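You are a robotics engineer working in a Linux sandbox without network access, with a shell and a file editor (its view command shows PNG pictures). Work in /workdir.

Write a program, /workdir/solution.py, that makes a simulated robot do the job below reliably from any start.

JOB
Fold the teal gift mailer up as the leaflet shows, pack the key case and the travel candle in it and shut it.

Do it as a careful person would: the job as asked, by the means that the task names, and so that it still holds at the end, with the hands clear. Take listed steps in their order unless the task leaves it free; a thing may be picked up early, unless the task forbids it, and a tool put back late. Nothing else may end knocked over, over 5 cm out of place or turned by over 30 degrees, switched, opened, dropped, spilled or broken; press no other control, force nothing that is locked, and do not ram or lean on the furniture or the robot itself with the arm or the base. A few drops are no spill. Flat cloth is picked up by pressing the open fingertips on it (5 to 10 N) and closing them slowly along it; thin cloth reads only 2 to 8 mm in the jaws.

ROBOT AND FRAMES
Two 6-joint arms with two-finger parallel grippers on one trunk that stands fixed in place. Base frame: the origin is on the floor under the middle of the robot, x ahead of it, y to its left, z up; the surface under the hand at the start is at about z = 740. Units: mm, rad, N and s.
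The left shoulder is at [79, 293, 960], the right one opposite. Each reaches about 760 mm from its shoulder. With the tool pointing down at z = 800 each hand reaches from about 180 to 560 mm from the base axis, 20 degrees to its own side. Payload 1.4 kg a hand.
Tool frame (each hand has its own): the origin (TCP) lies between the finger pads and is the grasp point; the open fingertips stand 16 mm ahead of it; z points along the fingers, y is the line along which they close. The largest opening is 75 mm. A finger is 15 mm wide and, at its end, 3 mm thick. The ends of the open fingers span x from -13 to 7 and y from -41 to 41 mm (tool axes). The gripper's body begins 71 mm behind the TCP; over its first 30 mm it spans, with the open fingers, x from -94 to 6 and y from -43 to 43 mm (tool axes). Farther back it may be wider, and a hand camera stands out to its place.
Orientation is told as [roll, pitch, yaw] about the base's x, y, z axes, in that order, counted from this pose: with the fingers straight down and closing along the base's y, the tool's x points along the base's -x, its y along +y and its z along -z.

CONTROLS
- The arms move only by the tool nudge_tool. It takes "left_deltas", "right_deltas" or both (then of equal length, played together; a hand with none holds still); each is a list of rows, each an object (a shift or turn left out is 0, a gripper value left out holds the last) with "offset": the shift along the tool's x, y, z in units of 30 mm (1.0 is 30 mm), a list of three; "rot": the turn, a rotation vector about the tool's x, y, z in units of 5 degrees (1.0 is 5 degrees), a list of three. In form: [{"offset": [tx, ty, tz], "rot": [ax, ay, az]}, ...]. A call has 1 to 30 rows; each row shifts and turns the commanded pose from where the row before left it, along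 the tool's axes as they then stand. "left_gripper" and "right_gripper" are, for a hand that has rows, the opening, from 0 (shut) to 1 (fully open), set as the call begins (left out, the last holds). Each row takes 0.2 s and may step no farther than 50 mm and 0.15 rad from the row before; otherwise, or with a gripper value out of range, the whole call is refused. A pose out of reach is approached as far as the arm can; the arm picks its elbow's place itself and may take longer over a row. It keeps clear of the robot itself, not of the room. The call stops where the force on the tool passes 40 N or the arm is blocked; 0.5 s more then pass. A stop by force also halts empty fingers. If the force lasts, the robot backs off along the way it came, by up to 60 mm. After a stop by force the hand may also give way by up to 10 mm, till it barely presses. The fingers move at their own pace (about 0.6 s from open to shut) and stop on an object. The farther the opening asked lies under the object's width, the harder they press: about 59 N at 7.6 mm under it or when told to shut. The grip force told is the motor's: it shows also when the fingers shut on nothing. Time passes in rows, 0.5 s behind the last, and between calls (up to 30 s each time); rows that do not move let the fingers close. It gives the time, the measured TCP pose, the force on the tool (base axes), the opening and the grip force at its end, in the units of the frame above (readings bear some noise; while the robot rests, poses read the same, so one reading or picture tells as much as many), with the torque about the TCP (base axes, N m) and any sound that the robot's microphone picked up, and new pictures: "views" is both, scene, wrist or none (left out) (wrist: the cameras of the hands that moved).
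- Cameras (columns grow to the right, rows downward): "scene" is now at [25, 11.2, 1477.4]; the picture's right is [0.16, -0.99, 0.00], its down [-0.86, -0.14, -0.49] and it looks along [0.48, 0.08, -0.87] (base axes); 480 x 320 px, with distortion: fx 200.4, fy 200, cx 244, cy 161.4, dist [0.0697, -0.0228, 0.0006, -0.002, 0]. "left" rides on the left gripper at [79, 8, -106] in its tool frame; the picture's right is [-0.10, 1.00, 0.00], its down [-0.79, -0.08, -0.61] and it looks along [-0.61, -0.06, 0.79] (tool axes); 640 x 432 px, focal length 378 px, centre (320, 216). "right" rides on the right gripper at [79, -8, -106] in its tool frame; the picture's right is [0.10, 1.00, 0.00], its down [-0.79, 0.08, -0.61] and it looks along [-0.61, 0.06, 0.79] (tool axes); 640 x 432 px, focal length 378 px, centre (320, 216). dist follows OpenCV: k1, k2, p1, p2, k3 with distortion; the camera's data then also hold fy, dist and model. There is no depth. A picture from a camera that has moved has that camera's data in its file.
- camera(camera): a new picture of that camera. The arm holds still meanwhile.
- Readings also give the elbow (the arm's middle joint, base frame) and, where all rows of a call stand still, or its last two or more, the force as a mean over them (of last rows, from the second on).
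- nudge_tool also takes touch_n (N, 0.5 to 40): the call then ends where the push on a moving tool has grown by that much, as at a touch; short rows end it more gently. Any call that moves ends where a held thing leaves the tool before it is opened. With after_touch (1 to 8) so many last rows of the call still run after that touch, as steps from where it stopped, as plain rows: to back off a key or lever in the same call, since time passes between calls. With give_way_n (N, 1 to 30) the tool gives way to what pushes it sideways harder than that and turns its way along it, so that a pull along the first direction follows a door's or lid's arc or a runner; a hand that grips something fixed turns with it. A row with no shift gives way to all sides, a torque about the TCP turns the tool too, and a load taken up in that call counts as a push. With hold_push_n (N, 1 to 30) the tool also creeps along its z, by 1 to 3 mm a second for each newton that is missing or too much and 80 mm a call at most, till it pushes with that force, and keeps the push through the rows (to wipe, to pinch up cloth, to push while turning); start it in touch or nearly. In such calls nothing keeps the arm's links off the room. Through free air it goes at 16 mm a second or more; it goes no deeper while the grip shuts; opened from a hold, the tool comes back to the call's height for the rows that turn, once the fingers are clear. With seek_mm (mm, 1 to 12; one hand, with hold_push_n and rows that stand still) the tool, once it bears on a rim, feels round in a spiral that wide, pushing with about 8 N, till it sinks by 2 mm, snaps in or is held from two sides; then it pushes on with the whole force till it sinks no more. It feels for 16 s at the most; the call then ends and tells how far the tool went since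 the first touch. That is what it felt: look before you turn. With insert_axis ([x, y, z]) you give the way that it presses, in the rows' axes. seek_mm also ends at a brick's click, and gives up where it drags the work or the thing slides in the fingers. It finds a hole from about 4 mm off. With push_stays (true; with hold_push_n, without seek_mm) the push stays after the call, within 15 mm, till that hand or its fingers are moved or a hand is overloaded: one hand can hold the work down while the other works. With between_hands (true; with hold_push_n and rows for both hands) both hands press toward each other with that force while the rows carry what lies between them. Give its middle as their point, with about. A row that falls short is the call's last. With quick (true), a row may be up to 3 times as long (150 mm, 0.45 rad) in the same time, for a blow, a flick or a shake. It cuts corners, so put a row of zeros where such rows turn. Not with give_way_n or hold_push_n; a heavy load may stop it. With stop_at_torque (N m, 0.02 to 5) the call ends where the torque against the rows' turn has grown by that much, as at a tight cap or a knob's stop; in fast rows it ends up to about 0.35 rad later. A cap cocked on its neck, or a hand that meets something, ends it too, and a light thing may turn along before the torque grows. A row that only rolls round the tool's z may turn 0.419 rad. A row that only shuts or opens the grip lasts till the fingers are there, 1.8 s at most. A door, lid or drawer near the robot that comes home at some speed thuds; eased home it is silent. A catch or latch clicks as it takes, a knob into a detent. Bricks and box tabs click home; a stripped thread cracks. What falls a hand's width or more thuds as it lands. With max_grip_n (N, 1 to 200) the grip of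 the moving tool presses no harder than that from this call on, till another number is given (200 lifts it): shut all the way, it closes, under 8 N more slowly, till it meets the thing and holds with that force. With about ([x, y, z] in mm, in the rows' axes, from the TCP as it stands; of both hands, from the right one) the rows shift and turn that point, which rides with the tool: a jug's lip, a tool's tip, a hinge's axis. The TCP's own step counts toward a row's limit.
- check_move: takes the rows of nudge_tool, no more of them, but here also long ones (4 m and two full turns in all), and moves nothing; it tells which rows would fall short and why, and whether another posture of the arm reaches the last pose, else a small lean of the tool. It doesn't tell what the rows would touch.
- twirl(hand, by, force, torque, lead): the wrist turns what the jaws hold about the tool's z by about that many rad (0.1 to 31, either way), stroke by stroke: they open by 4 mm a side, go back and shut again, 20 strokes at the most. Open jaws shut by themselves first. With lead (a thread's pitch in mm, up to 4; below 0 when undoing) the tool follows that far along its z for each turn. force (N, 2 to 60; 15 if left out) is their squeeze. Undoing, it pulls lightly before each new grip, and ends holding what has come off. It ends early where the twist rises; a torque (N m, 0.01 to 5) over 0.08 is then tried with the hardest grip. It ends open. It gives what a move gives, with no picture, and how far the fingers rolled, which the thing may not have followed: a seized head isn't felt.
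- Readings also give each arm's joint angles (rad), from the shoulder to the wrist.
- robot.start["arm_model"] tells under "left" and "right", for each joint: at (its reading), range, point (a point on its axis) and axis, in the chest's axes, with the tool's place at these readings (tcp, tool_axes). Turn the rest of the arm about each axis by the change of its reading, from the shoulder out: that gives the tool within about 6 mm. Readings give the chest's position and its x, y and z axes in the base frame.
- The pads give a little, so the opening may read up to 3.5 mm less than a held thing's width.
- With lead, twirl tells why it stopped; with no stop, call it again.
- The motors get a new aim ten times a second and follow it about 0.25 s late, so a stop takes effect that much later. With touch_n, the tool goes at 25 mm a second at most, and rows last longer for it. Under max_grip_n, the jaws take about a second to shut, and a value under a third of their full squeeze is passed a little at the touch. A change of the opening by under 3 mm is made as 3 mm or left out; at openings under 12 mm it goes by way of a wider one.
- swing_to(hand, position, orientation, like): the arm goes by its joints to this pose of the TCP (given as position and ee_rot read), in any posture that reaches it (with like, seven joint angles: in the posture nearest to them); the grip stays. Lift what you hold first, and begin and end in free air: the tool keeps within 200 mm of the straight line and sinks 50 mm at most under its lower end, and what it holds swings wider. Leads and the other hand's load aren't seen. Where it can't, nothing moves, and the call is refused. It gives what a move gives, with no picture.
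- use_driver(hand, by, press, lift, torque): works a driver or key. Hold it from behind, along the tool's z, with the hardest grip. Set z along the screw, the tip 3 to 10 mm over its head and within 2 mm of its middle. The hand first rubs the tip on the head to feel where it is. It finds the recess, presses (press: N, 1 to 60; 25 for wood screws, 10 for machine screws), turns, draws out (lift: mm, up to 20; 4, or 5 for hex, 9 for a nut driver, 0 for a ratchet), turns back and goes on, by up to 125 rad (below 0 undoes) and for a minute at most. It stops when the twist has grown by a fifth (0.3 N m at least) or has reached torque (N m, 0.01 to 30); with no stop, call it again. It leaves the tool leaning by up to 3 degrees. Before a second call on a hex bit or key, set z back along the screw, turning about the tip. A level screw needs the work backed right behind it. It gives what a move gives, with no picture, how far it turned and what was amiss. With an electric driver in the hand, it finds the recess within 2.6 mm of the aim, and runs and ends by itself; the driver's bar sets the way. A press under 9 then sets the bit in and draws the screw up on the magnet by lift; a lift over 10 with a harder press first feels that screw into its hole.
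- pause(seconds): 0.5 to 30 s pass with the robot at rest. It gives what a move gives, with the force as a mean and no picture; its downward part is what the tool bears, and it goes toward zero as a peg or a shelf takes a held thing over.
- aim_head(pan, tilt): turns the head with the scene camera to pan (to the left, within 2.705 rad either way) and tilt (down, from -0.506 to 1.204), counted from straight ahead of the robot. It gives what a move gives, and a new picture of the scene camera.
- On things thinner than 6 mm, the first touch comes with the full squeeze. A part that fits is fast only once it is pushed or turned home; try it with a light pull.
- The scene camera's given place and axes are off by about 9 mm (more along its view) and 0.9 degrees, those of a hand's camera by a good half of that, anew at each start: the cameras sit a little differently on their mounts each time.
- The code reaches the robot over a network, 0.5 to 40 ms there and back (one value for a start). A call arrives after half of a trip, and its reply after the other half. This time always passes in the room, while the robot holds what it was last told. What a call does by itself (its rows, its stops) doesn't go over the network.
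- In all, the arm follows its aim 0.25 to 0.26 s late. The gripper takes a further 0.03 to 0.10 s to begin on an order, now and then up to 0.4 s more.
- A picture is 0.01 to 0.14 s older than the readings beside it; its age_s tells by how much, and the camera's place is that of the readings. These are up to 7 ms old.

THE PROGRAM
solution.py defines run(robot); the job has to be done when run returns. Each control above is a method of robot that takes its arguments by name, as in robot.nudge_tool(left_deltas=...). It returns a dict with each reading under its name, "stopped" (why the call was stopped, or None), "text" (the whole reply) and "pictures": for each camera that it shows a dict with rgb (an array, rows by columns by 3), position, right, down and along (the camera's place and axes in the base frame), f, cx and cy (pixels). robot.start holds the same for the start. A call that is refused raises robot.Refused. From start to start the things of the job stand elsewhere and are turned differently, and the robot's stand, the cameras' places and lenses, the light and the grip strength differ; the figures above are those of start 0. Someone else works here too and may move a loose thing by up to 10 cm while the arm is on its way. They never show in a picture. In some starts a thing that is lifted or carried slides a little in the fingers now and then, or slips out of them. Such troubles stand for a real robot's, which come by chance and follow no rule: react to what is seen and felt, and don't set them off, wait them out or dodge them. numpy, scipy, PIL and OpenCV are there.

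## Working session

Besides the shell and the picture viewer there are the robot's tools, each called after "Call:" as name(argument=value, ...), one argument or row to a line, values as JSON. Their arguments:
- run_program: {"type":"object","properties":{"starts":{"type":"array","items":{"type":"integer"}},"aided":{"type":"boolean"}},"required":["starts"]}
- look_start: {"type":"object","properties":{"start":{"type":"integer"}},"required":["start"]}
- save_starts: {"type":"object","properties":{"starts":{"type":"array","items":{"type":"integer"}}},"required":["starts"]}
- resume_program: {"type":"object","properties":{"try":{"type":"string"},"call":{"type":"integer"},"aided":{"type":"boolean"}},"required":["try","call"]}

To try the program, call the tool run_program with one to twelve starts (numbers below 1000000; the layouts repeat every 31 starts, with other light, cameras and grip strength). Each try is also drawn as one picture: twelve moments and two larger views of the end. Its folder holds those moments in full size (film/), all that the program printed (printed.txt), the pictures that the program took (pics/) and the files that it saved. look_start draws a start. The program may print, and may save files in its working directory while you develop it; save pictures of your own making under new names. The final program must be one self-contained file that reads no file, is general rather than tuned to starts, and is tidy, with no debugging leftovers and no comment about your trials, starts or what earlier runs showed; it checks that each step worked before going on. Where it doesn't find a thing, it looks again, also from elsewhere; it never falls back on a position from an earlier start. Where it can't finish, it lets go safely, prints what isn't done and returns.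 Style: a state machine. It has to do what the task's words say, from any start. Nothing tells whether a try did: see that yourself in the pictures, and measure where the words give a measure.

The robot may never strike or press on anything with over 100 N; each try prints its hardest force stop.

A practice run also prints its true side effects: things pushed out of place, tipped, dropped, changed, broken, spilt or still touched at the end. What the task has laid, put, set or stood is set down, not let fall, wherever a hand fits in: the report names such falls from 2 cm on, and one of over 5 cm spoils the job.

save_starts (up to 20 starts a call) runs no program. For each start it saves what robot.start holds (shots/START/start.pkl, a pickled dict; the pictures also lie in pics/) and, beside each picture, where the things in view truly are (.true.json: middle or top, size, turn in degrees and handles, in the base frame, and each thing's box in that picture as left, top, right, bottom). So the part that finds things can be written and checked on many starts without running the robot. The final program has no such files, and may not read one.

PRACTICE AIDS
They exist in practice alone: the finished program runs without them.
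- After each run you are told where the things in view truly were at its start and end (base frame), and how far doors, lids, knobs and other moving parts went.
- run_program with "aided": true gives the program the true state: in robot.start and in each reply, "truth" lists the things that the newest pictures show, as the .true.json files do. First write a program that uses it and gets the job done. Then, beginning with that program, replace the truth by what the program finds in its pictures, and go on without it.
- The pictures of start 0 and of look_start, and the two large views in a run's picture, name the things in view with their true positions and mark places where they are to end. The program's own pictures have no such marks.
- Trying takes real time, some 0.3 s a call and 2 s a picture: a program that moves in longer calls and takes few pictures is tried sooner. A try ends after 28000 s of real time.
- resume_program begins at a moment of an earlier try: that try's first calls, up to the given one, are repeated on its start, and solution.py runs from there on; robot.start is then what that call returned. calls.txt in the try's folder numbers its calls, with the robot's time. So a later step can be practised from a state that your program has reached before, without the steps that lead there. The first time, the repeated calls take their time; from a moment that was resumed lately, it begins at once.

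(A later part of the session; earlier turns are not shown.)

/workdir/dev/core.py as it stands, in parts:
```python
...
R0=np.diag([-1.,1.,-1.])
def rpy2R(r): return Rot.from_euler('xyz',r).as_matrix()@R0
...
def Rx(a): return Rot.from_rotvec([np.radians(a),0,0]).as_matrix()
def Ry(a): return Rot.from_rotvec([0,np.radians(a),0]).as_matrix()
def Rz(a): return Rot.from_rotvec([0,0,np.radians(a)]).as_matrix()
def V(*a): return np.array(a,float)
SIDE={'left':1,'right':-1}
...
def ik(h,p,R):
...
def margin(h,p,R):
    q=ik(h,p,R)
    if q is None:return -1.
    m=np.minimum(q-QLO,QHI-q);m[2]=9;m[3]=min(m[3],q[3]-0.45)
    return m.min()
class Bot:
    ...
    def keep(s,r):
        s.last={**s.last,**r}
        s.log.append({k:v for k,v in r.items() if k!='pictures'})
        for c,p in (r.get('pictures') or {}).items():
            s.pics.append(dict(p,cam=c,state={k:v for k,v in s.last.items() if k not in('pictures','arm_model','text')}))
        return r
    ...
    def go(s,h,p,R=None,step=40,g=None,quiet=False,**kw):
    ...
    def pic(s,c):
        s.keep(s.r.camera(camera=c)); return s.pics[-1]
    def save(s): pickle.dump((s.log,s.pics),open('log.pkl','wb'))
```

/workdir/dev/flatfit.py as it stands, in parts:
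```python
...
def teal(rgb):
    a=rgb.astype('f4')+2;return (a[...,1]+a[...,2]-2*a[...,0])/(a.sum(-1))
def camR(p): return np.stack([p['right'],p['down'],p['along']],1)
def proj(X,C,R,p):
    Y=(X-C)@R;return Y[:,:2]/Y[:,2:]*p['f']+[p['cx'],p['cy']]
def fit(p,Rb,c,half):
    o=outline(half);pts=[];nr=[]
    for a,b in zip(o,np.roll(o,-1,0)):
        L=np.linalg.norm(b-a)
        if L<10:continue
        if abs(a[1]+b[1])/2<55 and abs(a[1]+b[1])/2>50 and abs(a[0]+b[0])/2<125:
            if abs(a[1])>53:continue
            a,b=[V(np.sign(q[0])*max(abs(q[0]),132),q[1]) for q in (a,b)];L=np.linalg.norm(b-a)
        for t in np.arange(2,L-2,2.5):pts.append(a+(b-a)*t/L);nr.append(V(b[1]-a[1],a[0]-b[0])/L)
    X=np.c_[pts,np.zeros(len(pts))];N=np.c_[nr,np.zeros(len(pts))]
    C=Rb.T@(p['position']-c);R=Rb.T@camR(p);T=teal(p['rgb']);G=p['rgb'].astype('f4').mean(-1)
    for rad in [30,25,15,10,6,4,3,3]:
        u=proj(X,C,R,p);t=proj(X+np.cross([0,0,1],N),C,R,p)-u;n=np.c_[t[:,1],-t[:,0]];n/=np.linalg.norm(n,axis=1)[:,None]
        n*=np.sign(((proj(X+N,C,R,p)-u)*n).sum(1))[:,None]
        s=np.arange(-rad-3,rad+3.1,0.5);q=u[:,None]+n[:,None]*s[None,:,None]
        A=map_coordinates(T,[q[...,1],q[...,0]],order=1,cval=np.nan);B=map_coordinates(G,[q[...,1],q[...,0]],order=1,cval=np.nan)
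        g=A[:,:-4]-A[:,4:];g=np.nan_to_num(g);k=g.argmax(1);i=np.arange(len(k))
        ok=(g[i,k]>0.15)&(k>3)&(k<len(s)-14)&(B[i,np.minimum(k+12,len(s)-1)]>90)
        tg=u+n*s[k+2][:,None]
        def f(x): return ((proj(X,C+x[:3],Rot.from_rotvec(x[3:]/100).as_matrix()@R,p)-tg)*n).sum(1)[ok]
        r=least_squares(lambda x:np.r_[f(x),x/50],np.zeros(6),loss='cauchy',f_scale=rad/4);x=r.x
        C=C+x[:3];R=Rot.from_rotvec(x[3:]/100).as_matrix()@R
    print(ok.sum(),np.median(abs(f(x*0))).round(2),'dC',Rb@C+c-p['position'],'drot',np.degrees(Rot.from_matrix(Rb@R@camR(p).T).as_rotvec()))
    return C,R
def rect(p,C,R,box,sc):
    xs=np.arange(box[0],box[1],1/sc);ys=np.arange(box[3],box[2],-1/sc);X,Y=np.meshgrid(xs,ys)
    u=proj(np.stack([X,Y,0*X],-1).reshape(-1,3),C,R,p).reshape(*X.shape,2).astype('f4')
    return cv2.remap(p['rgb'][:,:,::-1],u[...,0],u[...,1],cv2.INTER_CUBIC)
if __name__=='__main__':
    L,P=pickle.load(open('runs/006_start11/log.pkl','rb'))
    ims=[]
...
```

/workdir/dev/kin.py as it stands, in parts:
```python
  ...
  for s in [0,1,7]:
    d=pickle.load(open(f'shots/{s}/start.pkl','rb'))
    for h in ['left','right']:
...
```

View /workdir/v/a.png

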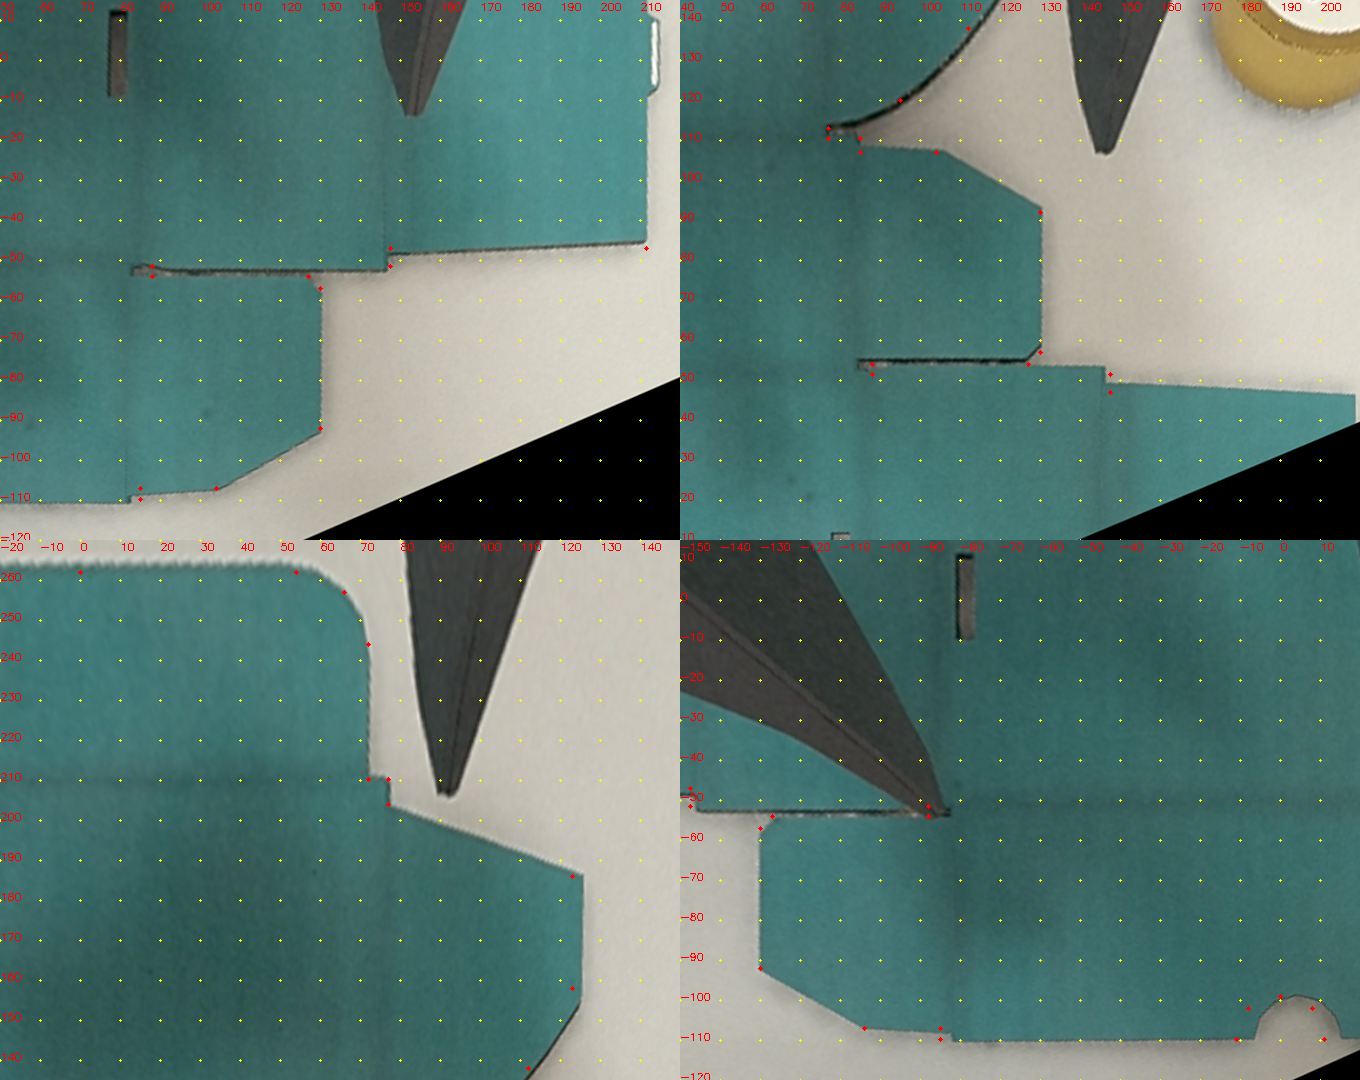

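```bash
cd /workdir; cat > dev/ba.py <<'E'
import sys;sys.path.insert(0,'dev')
from flatfit import *
import json
from scipy.sparse import lil_matrix
names=dict(fy=110.,nr=11.,e0=108.5,e1x=106,e1y=107,ex=132.5,e2=93,e3=58,e4=54.5,oy=52.8,iy0=48.8,iy1=46,ix=211.5,wx=125,w1=154,w2=186,w3=204,tx=72.,ty=264,a1=117,a2=126,a3=138,tr=18.)
K=list(names);x0=V(*names.values())
def segs(x):
    g=dict(zip(K,x));S=[]
    def poly(*p):
        for a,b in zip(p[:-1],p[1:]):S.append((V(*a),V(*b)))
    poly((14,-g['fy']),(85,-g['fy']),(85,-g['e0']),(g['e1x'],-g['e1y']),(g['ex'],-g['e2']),(g['ex'],-g['e3']))
    poly((134,-g['oy']),(147.4,-g['oy']),(147.4,-g['iy0']),(g['ix'],-g['iy1']),(g['ix'],-13))
    poly((g['ix'],13),(g['ix'],g['iy1']),(147.4,g['iy0']),(147.4,g['oy']),(134,g['oy']))
    poly((g['ex'],g['e3']),(g['ex'],g['e2']),(g['e1x'],g['e1y']),(85,g['e0']))
    poly((92,g['a1']),(104,g['a2']),(114,g['a3']),(g['wx'],g['w1']),(g['wx'],g['w2']),(76.9,g['w3']),(76.9,210.3),(g['tx'],210.3),(g['tx'],g['ty']-22))
    poly((g['tx']-22,g['ty']),(0,g['ty']))
    return S+[(b*[-1,1],a*[-1,1]) for a,b in S]
cnt=[int(max(1,(np.linalg.norm(b-a)-2)/2)) if np.linalg.norm(b-a)>3 else 0 for a,b in segs(x0)]
def pts(x):
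    X=[];N=[]
    for (a,b),n in zip(segs(x),cnt):
        L=np.linalg.norm(b-a)
        for t in (np.arange(n)+.5)/max(n,1):X.append(a+(b-a)*(1.2+t*(L-2.4))/L);N.append(V(b[1]-a[1],a[0]-b[0])/L)
    return np.c_[X,np.zeros(len(X))],np.c_[N,np.zeros(len(X))]
def meas(p,C,R,X,N,rad):
    T=p['T'];G=p['G']
    u=proj(X,C,R,p);t=proj(X+np.cross([0,0,1],N),C,R,p)-u;n=np.c_[t[:,1],-t[:,0]];n/=np.linalg.norm(n,axis=1)[:,None]
    n*=np.sign(((proj(X+N,C,R,p)-u)*n).sum(1))[:,None]
    s=np.arange(-rad-3,rad+6.1,0.25);q=u[:,None]+n[:,None]*s[None,:,None]
    A=map_coordinates(T,[q[...,1],q[...,0]],order=1,cval=np.nan);B=map_coordinates(G,[q[...,1],q[...,0]],order=1,cval=np.nan)
    g=np.nan_to_num(A[:,:-8]-A[:,8:])[:,:-12];k=g.argmax(1);i=np.arange(len(k))
    ok=(g[i,k]>0.4*np.nanpercentile(T,98))&(k>3)&(k<g.shape[1]-4)&(B[i,np.minimum(k+20,len(s)-1)]>90)&(((X-C)@R)[:,2]>50)
    return u+n*s[k+4][:,None],n,ok
L,P=pickle.load(open('runs/006_start11/log.pkl','rb'))
views=[(P[i],Rz(-91),V(430,-62,742.6)) for i in [0,1,2,3,4,9]]
for s in range(40):
    d=pickle.load(open(f'shots/{s}/start.pkl','rb'));m=json.load(open(f'shots/{s}/pics/000_scene.true.json'))['things'][0]
    for h in SIDE:
        p=d['pictures'][h]
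        if (teal(p['rgb'])>0.2).mean()>0.17 and m['name']=='teal gift mailer':views.append((p,Rz(m['yaw']),V(*m['centre'][:2],742.6)))
cams=[];vs=[]
for p,Rb,c in views:
    a=p['rgb'].astype('f4');p['T']=(a[...,1]+a[...,2]-2*a[...,0]*np.percentile(a[...,1],95)/np.percentile(a[...,0],95));p['G']=a.mean(-1)
    C=Rb.T@(p['position']-c);R=Rb.T@camR(p);X,N=pts(x0)
    for rad in [30,25,15,10,6,4,3]:
        tg,n,ok=meas(p,C,R,X,N,rad)
        f=lambda x:((proj(X,C+x[:3],Rot.from_rotvec(x[3:]/100).as_matrix()@R,p)-tg)*n).sum(1)[ok]
        x=least_squares(lambda x:np.r_[f(x),x/50],np.zeros(6),loss='cauchy',f_scale=rad/4).x
        C=C+x[:3];R=Rot.from_rotvec(x[3:]/100).as_matrix()@R
    if ok.sum()>100 and np.median(abs(f(0*x)))<0.6:cams.append([C,R]);vs.append((p,Rb,c))
print(len(vs))
x=x0.copy()
for it in range(4):
    X,N=pts(x);dX=[(pts(x+0.01*e)[0]-X)/0.01 for e in np.eye(len(x))]
    rows=[];rhs=[]
    for j,((p,_,_),(C,R)) in enumerate(zip(vs,cams)):
        tg,n,ok=meas(p,C,R,X,N,3);u=proj(X,C,R,p);r=((tg-u)*n).sum(1);J=np.zeros((len(X),len(x)+6*len(vs)))
        for k,d in enumerate(dX):J[:,k]=((proj(X+d*.01,C,R,p)-u)*n).sum(1)/.01
        for k,e in enumerate(np.eye(6)*.01):J[:,len(x)+6*j+k]=((proj(X,C+e[:3],Rot.from_rotvec(e[3:]/100).as_matrix()@R,p)-u)*n).sum(1)/.01
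        w=1/np.sqrt(1+(r/0.7)**2);rows.append((J*w[:,None])[ok]);rhs.append((r*w)[ok])
    J=np.vstack(rows);r=np.concatenate(rhs);d=np.linalg.solve(J.T@J+1e-3*np.eye(J.shape[1]),J.T@r);x+=d[:len(x)]
    for j,cr in enumerate(cams):
        e=d[len(x)+6*j:][:6];cr[0]=cr[0]+e[:3];cr[1]=Rot.from_rotvec(e[3:]/100).as_matrix()@cr[1]
    print(r.std())
print({k:round(float(v),1) for k,v in zip(K,x)})
for (p,Rb,c),(C,R) in zip(vs,cams):print('dC',Rb@C+c-p['position'],'drot',np.degrees(Rot.from_matrix(Rb@R@camR(p).T).as_rotvec()),end=' | ')
ims=[]
for i,box in [(1,(60,230,-120,15)),(3,(40,210,30,165)),(4,(-20,150,135,270)),(2,(-150,20,-120,15))]:
    C,R=cams[i];sc=4
    im=rect(P[i],C,R,box,sc);im=(255*(im/255.)**0.75).astype('uint8')
    for x in range(box[0],box[1],10):
        cv2.putText(im,str(x),((x-box[0])*sc,10),0,0.35,(0,0,255))
        for y in range(-120,280,10): cv2.circle(im,((x-box[0])*sc,(box[3]-y)*sc),1,(0,255,255),-1)
    for y in range(-120,280,10):cv2.putText(im,str(y),(0,(box[3]-y)*sc),0,0.35,(0,0,255))
    ims.append(im)
cv2.imwrite('v/a.png',np.vstack([np.hstack(ims[:2]),np.hstack(ims[2:])]))
E
python3 dev/ba.py
```

```text
48
0.3028428459741727
0.21411899942231208
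0.21159688246308755
0.21152219597032434
{'fy': 110.0, 'nr': 11.0, 'e0': 108.1, 'e1x': 107.0, 'e1y': 106.6, 'ex': 131.8, 'e2': 92.3, 'e3': 58.0, 'e4': 54.5, 'oy': 52.6, 'iy0': 48.6, 'iy1': 45.5, 'ix': 210.4, 'wx': 126.3, 'w1': 155.0, 'w2': 185.7, 'w3': 203.3, 'tx': 71.9, 'ty': 262.4, 'a1': 117.2, 'a2': 126.0, 'a3': 137.0, 'tr': 18.0}
dC [-14.3   9.9  -3.5] drot [ 1.4 -2.2 -3.3] | dC [-11.9  12.   -4.1] drot [ 0.5 -3.  -3.2] | dC [-12.8  11.1  -5.5] drot [ 0.9 -2.7 -3.3] | dC [-12.2  13.   -3.1] drot [ 0.8 -2.5 -3.4] | dC [-12.2  13.4  -2.4] drot [ 1.6 -1.9 -3.2] | dC [-1.   5.8 -0.9] drot [2.  1.7 2.1] | dC [11.1 18.  12.5] drot [ 0.5  3.9 -7.9] | dC [  1.2 -11.5  -7.6] drot [ 1.7 -0.5  8.5] | dC [ 2.7  1.3 -9.6] drot [ 0.1 -0.8 -0.4] | dC [-6.2 10.   3.9] drot [ 1.5  0.4 -4. ] | dC [-5.  -2.2 12.4] drot [-0.   1.5  0.9] | dC [ 6.7 -2.3 -7.4] drot [ 1.8 -0.5  1. ] | dC [-17.4  -4.6  -3.4] drot [-1.9 -6.9  3. ] | dC [ 14.3   4.9 -13.7] drot [ 0.1  0.8 -1.8] | dC [ 0.3  3.8 -5.4] drot [ 2.  -1.3 -1.7] | dC [  5.1  -1.4 -10.3] drot [-0.  -1.5 -2.1] | dC [5.8 7.2 9.9] drot [ 3.6  2.5 -0.8] | dC [-1.6  5.6  5.6] drot [ 0.2  0.5 -3.8] | dC [  3.2   8.5 -12.9] drot [ 0.  -0.7 -2.5] | dC [-17.1  -4.5  -0.2] drot [-1.  -4.1  2.5] | dC [-1.2  1.4 -1.1] drot [-2.  -0.5 -0.6] | dC [ 3.2 -4.  -2.2] drot [-0.4 -0.8  1.3] | dC [3.7 3.8 0.8] drot [-1.   0.  -1.3] | dC [-6.   1.7 -5.9] drot [ 2.8 -1.1 -1.1] | dC [11.  -8.3 -2.8] drot [-2.7  0.1  3.9] | dC [8.7 1.2 2.4] drot [ 2.   0.2 -2.7] | dC [ 5.3 -5.9 -5.3] drot [-4.1  0.4 -0.3] | dC [-13.9  -4.6  -6. ] drot [-2.4 -2.3  2. ] | dC [ 6.8 -5.   2.2] drot [ 0.   3.4 -0.1] | dC [ 1.2 -7.1  2.3] drot [-1.5 -0.1  6.2] | dC [4.9 8.  3.5] drot [ 3.3  2.1 -2. ] | dC [1.1 2.8 0.2] drot [-0.  -1.1 -2.2] | dC [0.6 5.2 3. ] drot [ 1.  -0.3  0.9] |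 dC [ -3.4 -10.2   3.4] drot [ 1.4 -0.1  2.6] | dC [-16.6  -0.9  -4. ] drot [-1.  -4.7 -0.3] | dC [ 4.7 -1.7 -6.2] drot [-1.2  0.5  1.8] | dC [ 3.  -4.  -3.9] drot [ 0.9 -0.6  0.4] | dC [ 8.5 -5.4 -6.1] drot [-2.3  1.9  0.4] | dC [10.7 18.7  1.5] drot [-0.3  4.1 -7.6] | dC [  3.8 -12.2  -6.6] drot [ 1.6 -0.9  8.6] | dC [-4.5  6.6 -2.2] drot [-0.  -0.7 -0. ] | dC [2.7 5.5 2.4] drot [ 1.7  0.5 -3.7] | dC [ 4.3 -5.6  6.9] drot [-0.8  1.   1.9] | dC [-2.2  0.6  9. ] drot [1.9 0.8 1.6] | dC [ -3.4   0.6 -12.8] drot [-0.4 -7.3  3. ] | dC [ 6.7  0.2 -0.8] drot [-1.   0.4 -2.3] | dC [ 3.  -2.5 -6.2] drot [ 1.6 -1.3 -1.8] | dC [11.1 -7.3 -0.6] drot [ 1.8  1.4 -0.4] | 
```

View /workdir/v/a.png

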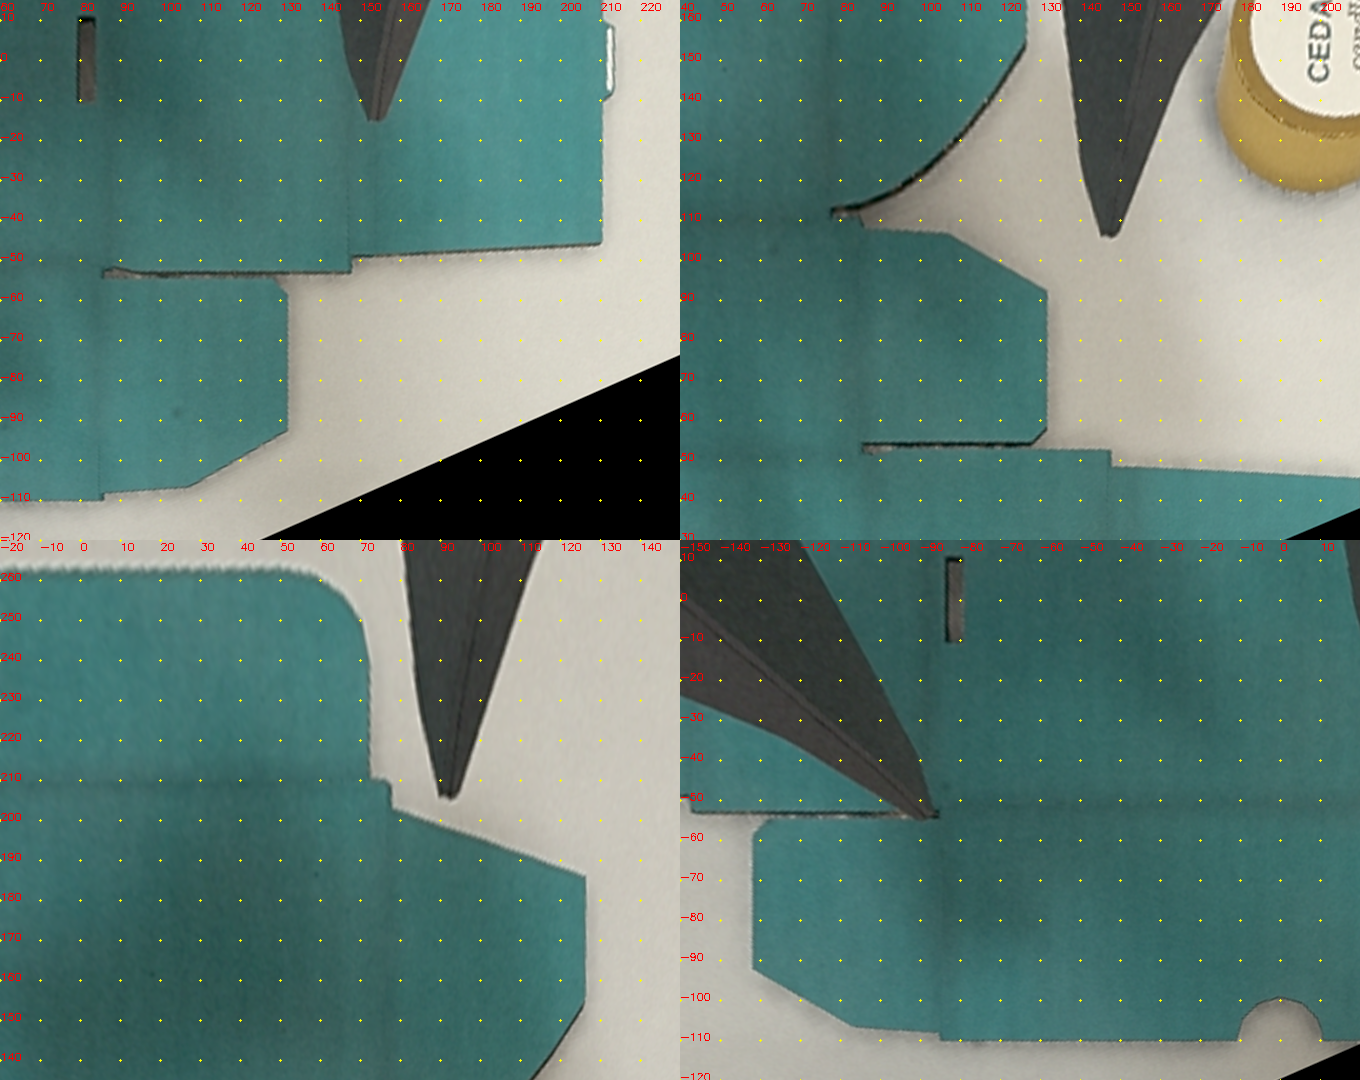

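```bash
cd /workdir
python3 - <<'E'
import pickle,cv2,numpy as np
L,P=pickle.load(open('runs/006_start11/log.pkl','rb'))
g=lambda im:(255*(im[:,:,::-1]/255.)**0.55).astype('uint8')
a=cv2.resize(g(P[5]['rgb'])[150:432],None,fx=2,fy=2,interpolation=cv2.INTER_CUBIC)
b=[cv2.resize(g(P[i]['rgb'])[200:400,x:x+160],(426,532),interpolation=cv2.INTER_CUBIC) for i,x in [(9,275),(10,215),(13,220)]]
b=np.hstack(b);b=np.pad(b,((0,0),(0,2),(0,0)))
cv2.imwrite('v/a.png',np.vstack([a,b]))
print([P[i]['state']['right_width'] for i in range(5,9)])
E
```

```text
[74.9, 50.2, 25.1, 0.0]
```

View /workdir/v/a.png

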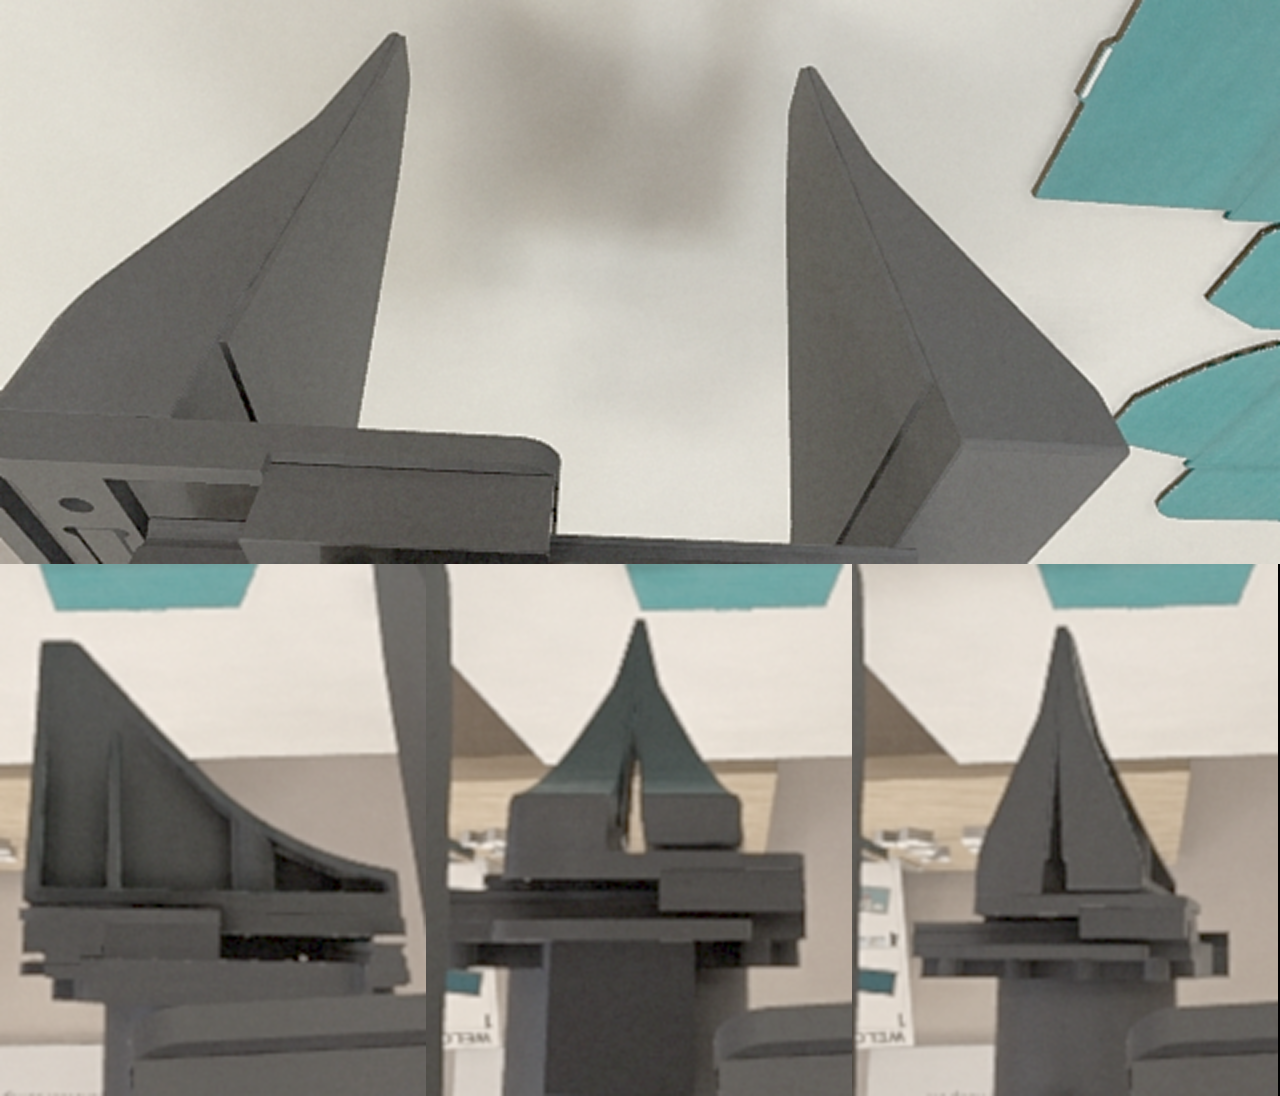

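```bash
cd /workdir; cat > dev/fing.py <<'E'
import sys;sys.path.insert(0,'dev')
from flatfit import *
np.set_printoptions(precision=2)
L,P=pickle.load(open('runs/006_start11/log.pkl','rb'))
def mount(p,st,h):
    R=rpy2R(st[h+'_ee_rot']);return R.T@(p['position']-st[h+'_position']),R.T@camR(p)
groups=[];M={'left':[],'right':[]}
for s in range(40):
    d=pickle.load(open(f'shots/{s}/start.pkl','rb'))
    for h in SIDE:
        M[h].append(mount(d['pictures'][h],d,h));groups.append((h,[(d['pictures'][h],d[h+'_width'])]))
groups.append(('right',[(P[i],P[i]['state']['right_width']) for i in range(5,9)]))
NOM={h:(np.mean([m[0] for m in M[h]],0),Rot.from_matrix([m[1] for m in M[h]]).mean().as_matrix()) for h in SIDE}
np.set_printoptions(precision=4);print(NOM,np.std([m[0] for m in M['left']],0));np.set_printoptions(precision=2)
# triangulate a first guess
C,R=NOM['right']
def tri(ul,ur):
    A=[];b=[]
    for u,sg in[(ul,-1),(ur,1)]:
        d=R@V((u[0]/2-320)/378.5,(u[1]/2+150-216)/378.5,1);d/=np.linalg.norm(d);Pm=np.eye(3)-np.outer(d,d)
        A.append(Pm@np.diag([1,sg,1]));b.append(Pm@C)
    return np.linalg.lstsq(np.vstack(A),np.concatenate(b),rcond=None)[0]
for a,b in [((403,36),(803,68)),((392,33),(813,68)),((410,82),(790,115)),((318,120),(875,160)),((70,303),(1098,390)),((222,341),(937,392))]:print(tri(a,b))
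E
python3 dev/fing.py
```

```text
{'left': (array([  79.475 ,    7.7096, -107.0927]), array([[-0.0973, -0.7871, -0.6091],
       [ 0.9953, -0.0769, -0.0597],
       [ 0.0001, -0.612 ,  0.7909]])), 'right': (array([  79.4682,   -7.7293, -105.7641]), array([[ 0.0975, -0.7869, -0.6093],
       [ 0.9952,  0.0772,  0.0595],
       [ 0.0002, -0.6122,  0.7907]]))} [0.4302 0.4493 0.2513]
[-509.4   293.58  843.01]
[-550.79  331.71  913.97]
[-502.45  252.56  715.16]
[-338.85  247.31  420.64]
[-70.09 121.36   4.05]
[-276.16  195.4   142.44]
```

```bash
cd /workdir; python3 - <<'E'
s=open('dev/fing.py').read()
s=s[:s.index('# triangulate')].replace("np.set_printoptions(precision=4);print(NOM,np.std([m[0] for m in M['left']],0));","")
s+='''
def tips(p):
    G=p['rgb'].astype('f4').max(-1);return G
nm=dict(xa=4,zt=14,t0=1.5,xb=-6,x1=5,t1=5,z1=-5,x2=7,t2=19,z2=-42,x3=7,t3=22,z3=-52,xc=-40)
K=list(nm);x0=V(*nm.values())
def pts(x,w,full=False):
    g=dict(zip(K,x));c=[(g['x3'],g['t3'],g['z3']),(g['x2'],g['t2'],g['z2']),(g['x1'],g['t1'],g['z1']),(g['xa'],g['t0'],g['zt']),(g['xa'],0,g['zt']),(g['xb'],0,g['zt']),(g['xc'],0,-25)]
    X=[];T=[];S=[]
    for sg in(1,-1):
        q=(np.array(c)+[0,w/2,0])*[1,sg,1]
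        for k,(a,b,n) in enumerate(zip(q[:-1],q[1:],[5,14,10,2,6,14])):
            if w<20 and k>=4:n=0
            for t in (np.arange(n)+1)/(n+1):X.append(a+(b-a)*t);T.append((b-a)*sg/np.linalg.norm(b-a))
    return np.array(X),np.array(T)
def meas(p,C,R,X,T,rad):
    G=p['G'];u=proj(X,C,R,p);t=proj(X+T*.1,C,R,p)-u;n=np.c_[-t[:,1],t[:,0]];n/=np.linalg.norm(n,axis=1)[:,None]
    s=np.arange(-rad-3,rad+3.1,0.25);q=u[:,None]+n[:,None]*s[None,:,None]
    A=map_coordinates(G,[q[...,1],q[...,0]],order=1,cval=np.nan)
    g=np.nan_to_num(A[:,8:]-A[:,:-8]);k=g.argmax(1);i=np.arange(len(k))
    ok=(g[i,k]>20)&(k>1)&(k<g.shape[1]-2)&(A[i,k]<75)
    return u+n*s[k+4][:,None],n,ok
cams=[]
for h,ps in groups:
    for p,w in ps:p['G']=p['rgb'].astype('f4')[...,1]
    cams.append(np.zeros(6))
def cam(h,e):return NOM[h][0]*0+V(79.47,7.72*SIDE[h],-105.76)+e[:3],Rot.from_rotvec(e[3:]/100).as_matrix()@NOM[h][1]
x=x0.copy();nx=len(x)
for rad in [40,40,30,30,20,20,12,12,8,8,4,4,3,3,3]:
    H=np.zeros((nx+6*len(groups),)*2);gr=np.zeros(len(H));res=[]
    for j,((h,ps),e) in enumerate(zip(groups,cams)):
        ix=np.r_[np.arange(nx),nx+6*j+np.arange(6)]
        for p,w in ps:
            X,T=pts(x,w);C,R=cam(h,e);tg,n,ok=meas(p,C,R,X,T,rad);u=proj(X,C,R,p);r=((tg-u)*n).sum(1)
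            J=[((proj(pts(x+.01*d,w)[0],C,R,p)-u)*n).sum(1)/.01 for d in np.eye(nx)]+[((proj(X,*cam(h,e+.01*d),p)-u)*n).sum(1)/.01 for d in np.eye(6)]
            wt=ok/np.sqrt(1+(r/(rad/4))**2)/(rad/6)*(4 if len(ps)>1 else 1);J=np.array(J).T*wt[:,None]
            H[np.ix_(ix,ix)]+=J.T@J;gr[ix]+=J.T@(r*wt);res+=list(r[ok])
        pr=V(1/9,1/9,1/9,2,2,2);H[ix[nx:],ix[nx:]]+=pr;gr[ix[nx:]]-=pr*e
    H[:nx,:nx]+=np.eye(nx)*(30 if rad>10 else .01)
    d=np.linalg.solve(H,gr);x+=d[:nx]
    for j in range(len(cams)):cams[j]+=d[nx+6*j:][:6]
print(len(res),np.median(np.abs(res)),{k:round(float(v),1) for k,v in zip(K,x)})
print(np.mean(cams,0),np.std(cams,0),cams[-1])
ims=[]
for j,k in [(0,0),(5,0),(-1,1),(-1,3)]:
    h,ps=groups[j];p,w=ps[k];im=(255*(p['rgb'][:,:,::-1]/255.)**0.6).astype('uint8')
    for u in proj(pts(x,w)[0],*cam(h,cams[j]),p):cv2.circle(im,tuple(np.round(u).astype(int)),1,(0,0,255),-1)
    ims.append(im[130:])
cv2.imwrite('v/a.png',np.vstack([np.hstack(ims[:2]),np.hstack(ims[2:])]))
print(NOM['left'][0],NOM['right'][0])
'''
open('dev/fing.py','w').write(s)
E
python3 dev/fing.py
```

```text
8405 0.24999999999998754 {'xa': 7.1, 'zt': 15.1, 't0': 2.7, 'xb': -5.8, 'x1': 9.0, 't1': 6.3, 'z1': -14.2, 'x2': 9.2, 't2': 20.1, 'z2': -47.8, 'x3': 9.4, 't3': 20.9, 'z3': -50.6, 'xc': -33.7}
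[-0.   -0.13 -0.   -0.12  0.02  0.03] [4.23 2.99 4.96 0.48 0.53 0.4 ] [ 3.18  6.65 -1.61 -0.37 -0.06  0.16]
[  79.48    7.71 -107.09] [  79.47   -7.73 -105.76]
```

View /workdir/v/a.png

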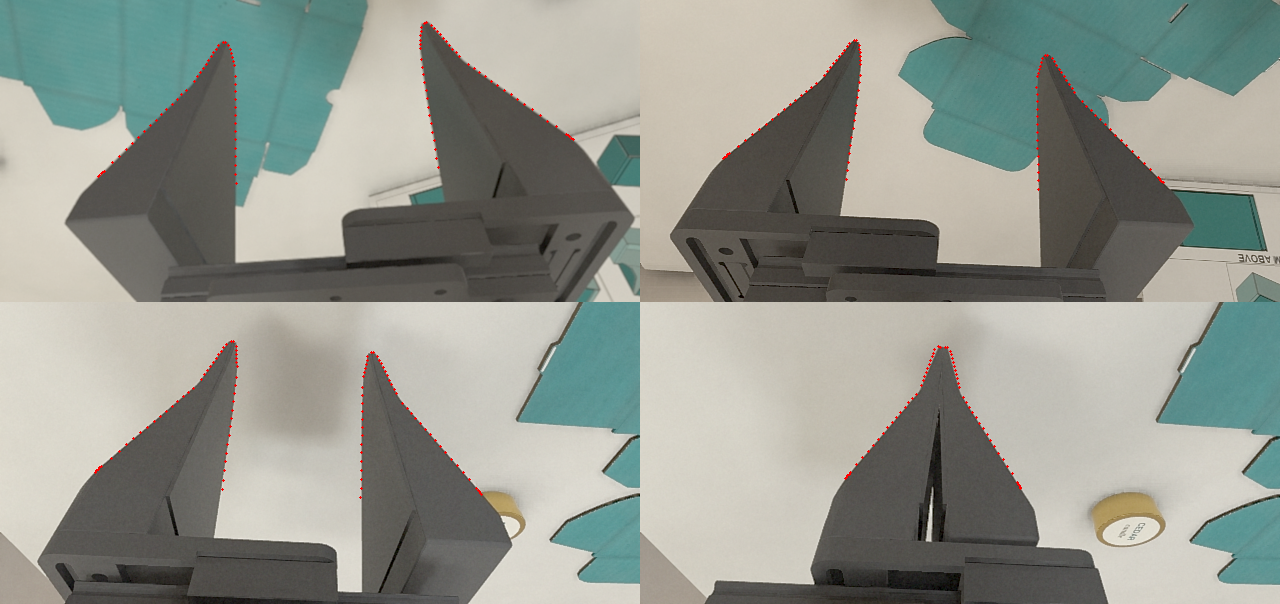

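```bash
cd /workdir; cat dev/core.py > solution.py; cat >> solution.py <<'E'
def run(robot):
    b=Bot(robot);rng=np.random.default_rng(int(robot.start['left_position'][0]))
    m=[t for t in robot.start['truth'] if t['name']=='teal gift mailer'][0];c=V(*m['centre'])+Rz(m['yaw'])@V(0,40,0)
    for h in SIDE: b.go(h,[300,420*SIDE[h],900],R0,quiet=True)
    for h,s in SIDE.items():
        b.go(h,[380,480*s,850],R0,quiet=True);b.pic(h)
        for g in [0.5,0]:
            b.go(h,[380,480*s,850],g=g,quiet=True);b.go(h,[380,480*s,850],quiet=True);b.pic(h)
        k=0
        while k<14:
            R=Rz(-s*rng.uniform(-10,110))@Ry(rng.uniform(-20,15))@Rx(rng.uniform(-30,30))@R0
            p=V(rng.uniform(250,520),s*rng.uniform(-80,250),rng.uniform(800,900))
            C=p+R@V(79,0,-106);a=R@V(-.35,0,.94);g=C+a*(742-C[2])/a[2]
            if np.linalg.norm(g-c)>70 or min(margin(h,b.cmd[h][0]*(1-t)+p*t,Rot.from_matrix([b.cmd[h][1],R]).mean([1-t,t]).as_matrix()) for t in np.linspace(.1,1,10))<0.1:continue
            b.go(h,p,R,quiet=True);b.pic(h);k+=1
        b.go(h,[300,420*s,900],R0,quiet=True)
    b.pic('scene')
    b.save()
E
```

```text
(no output)
```

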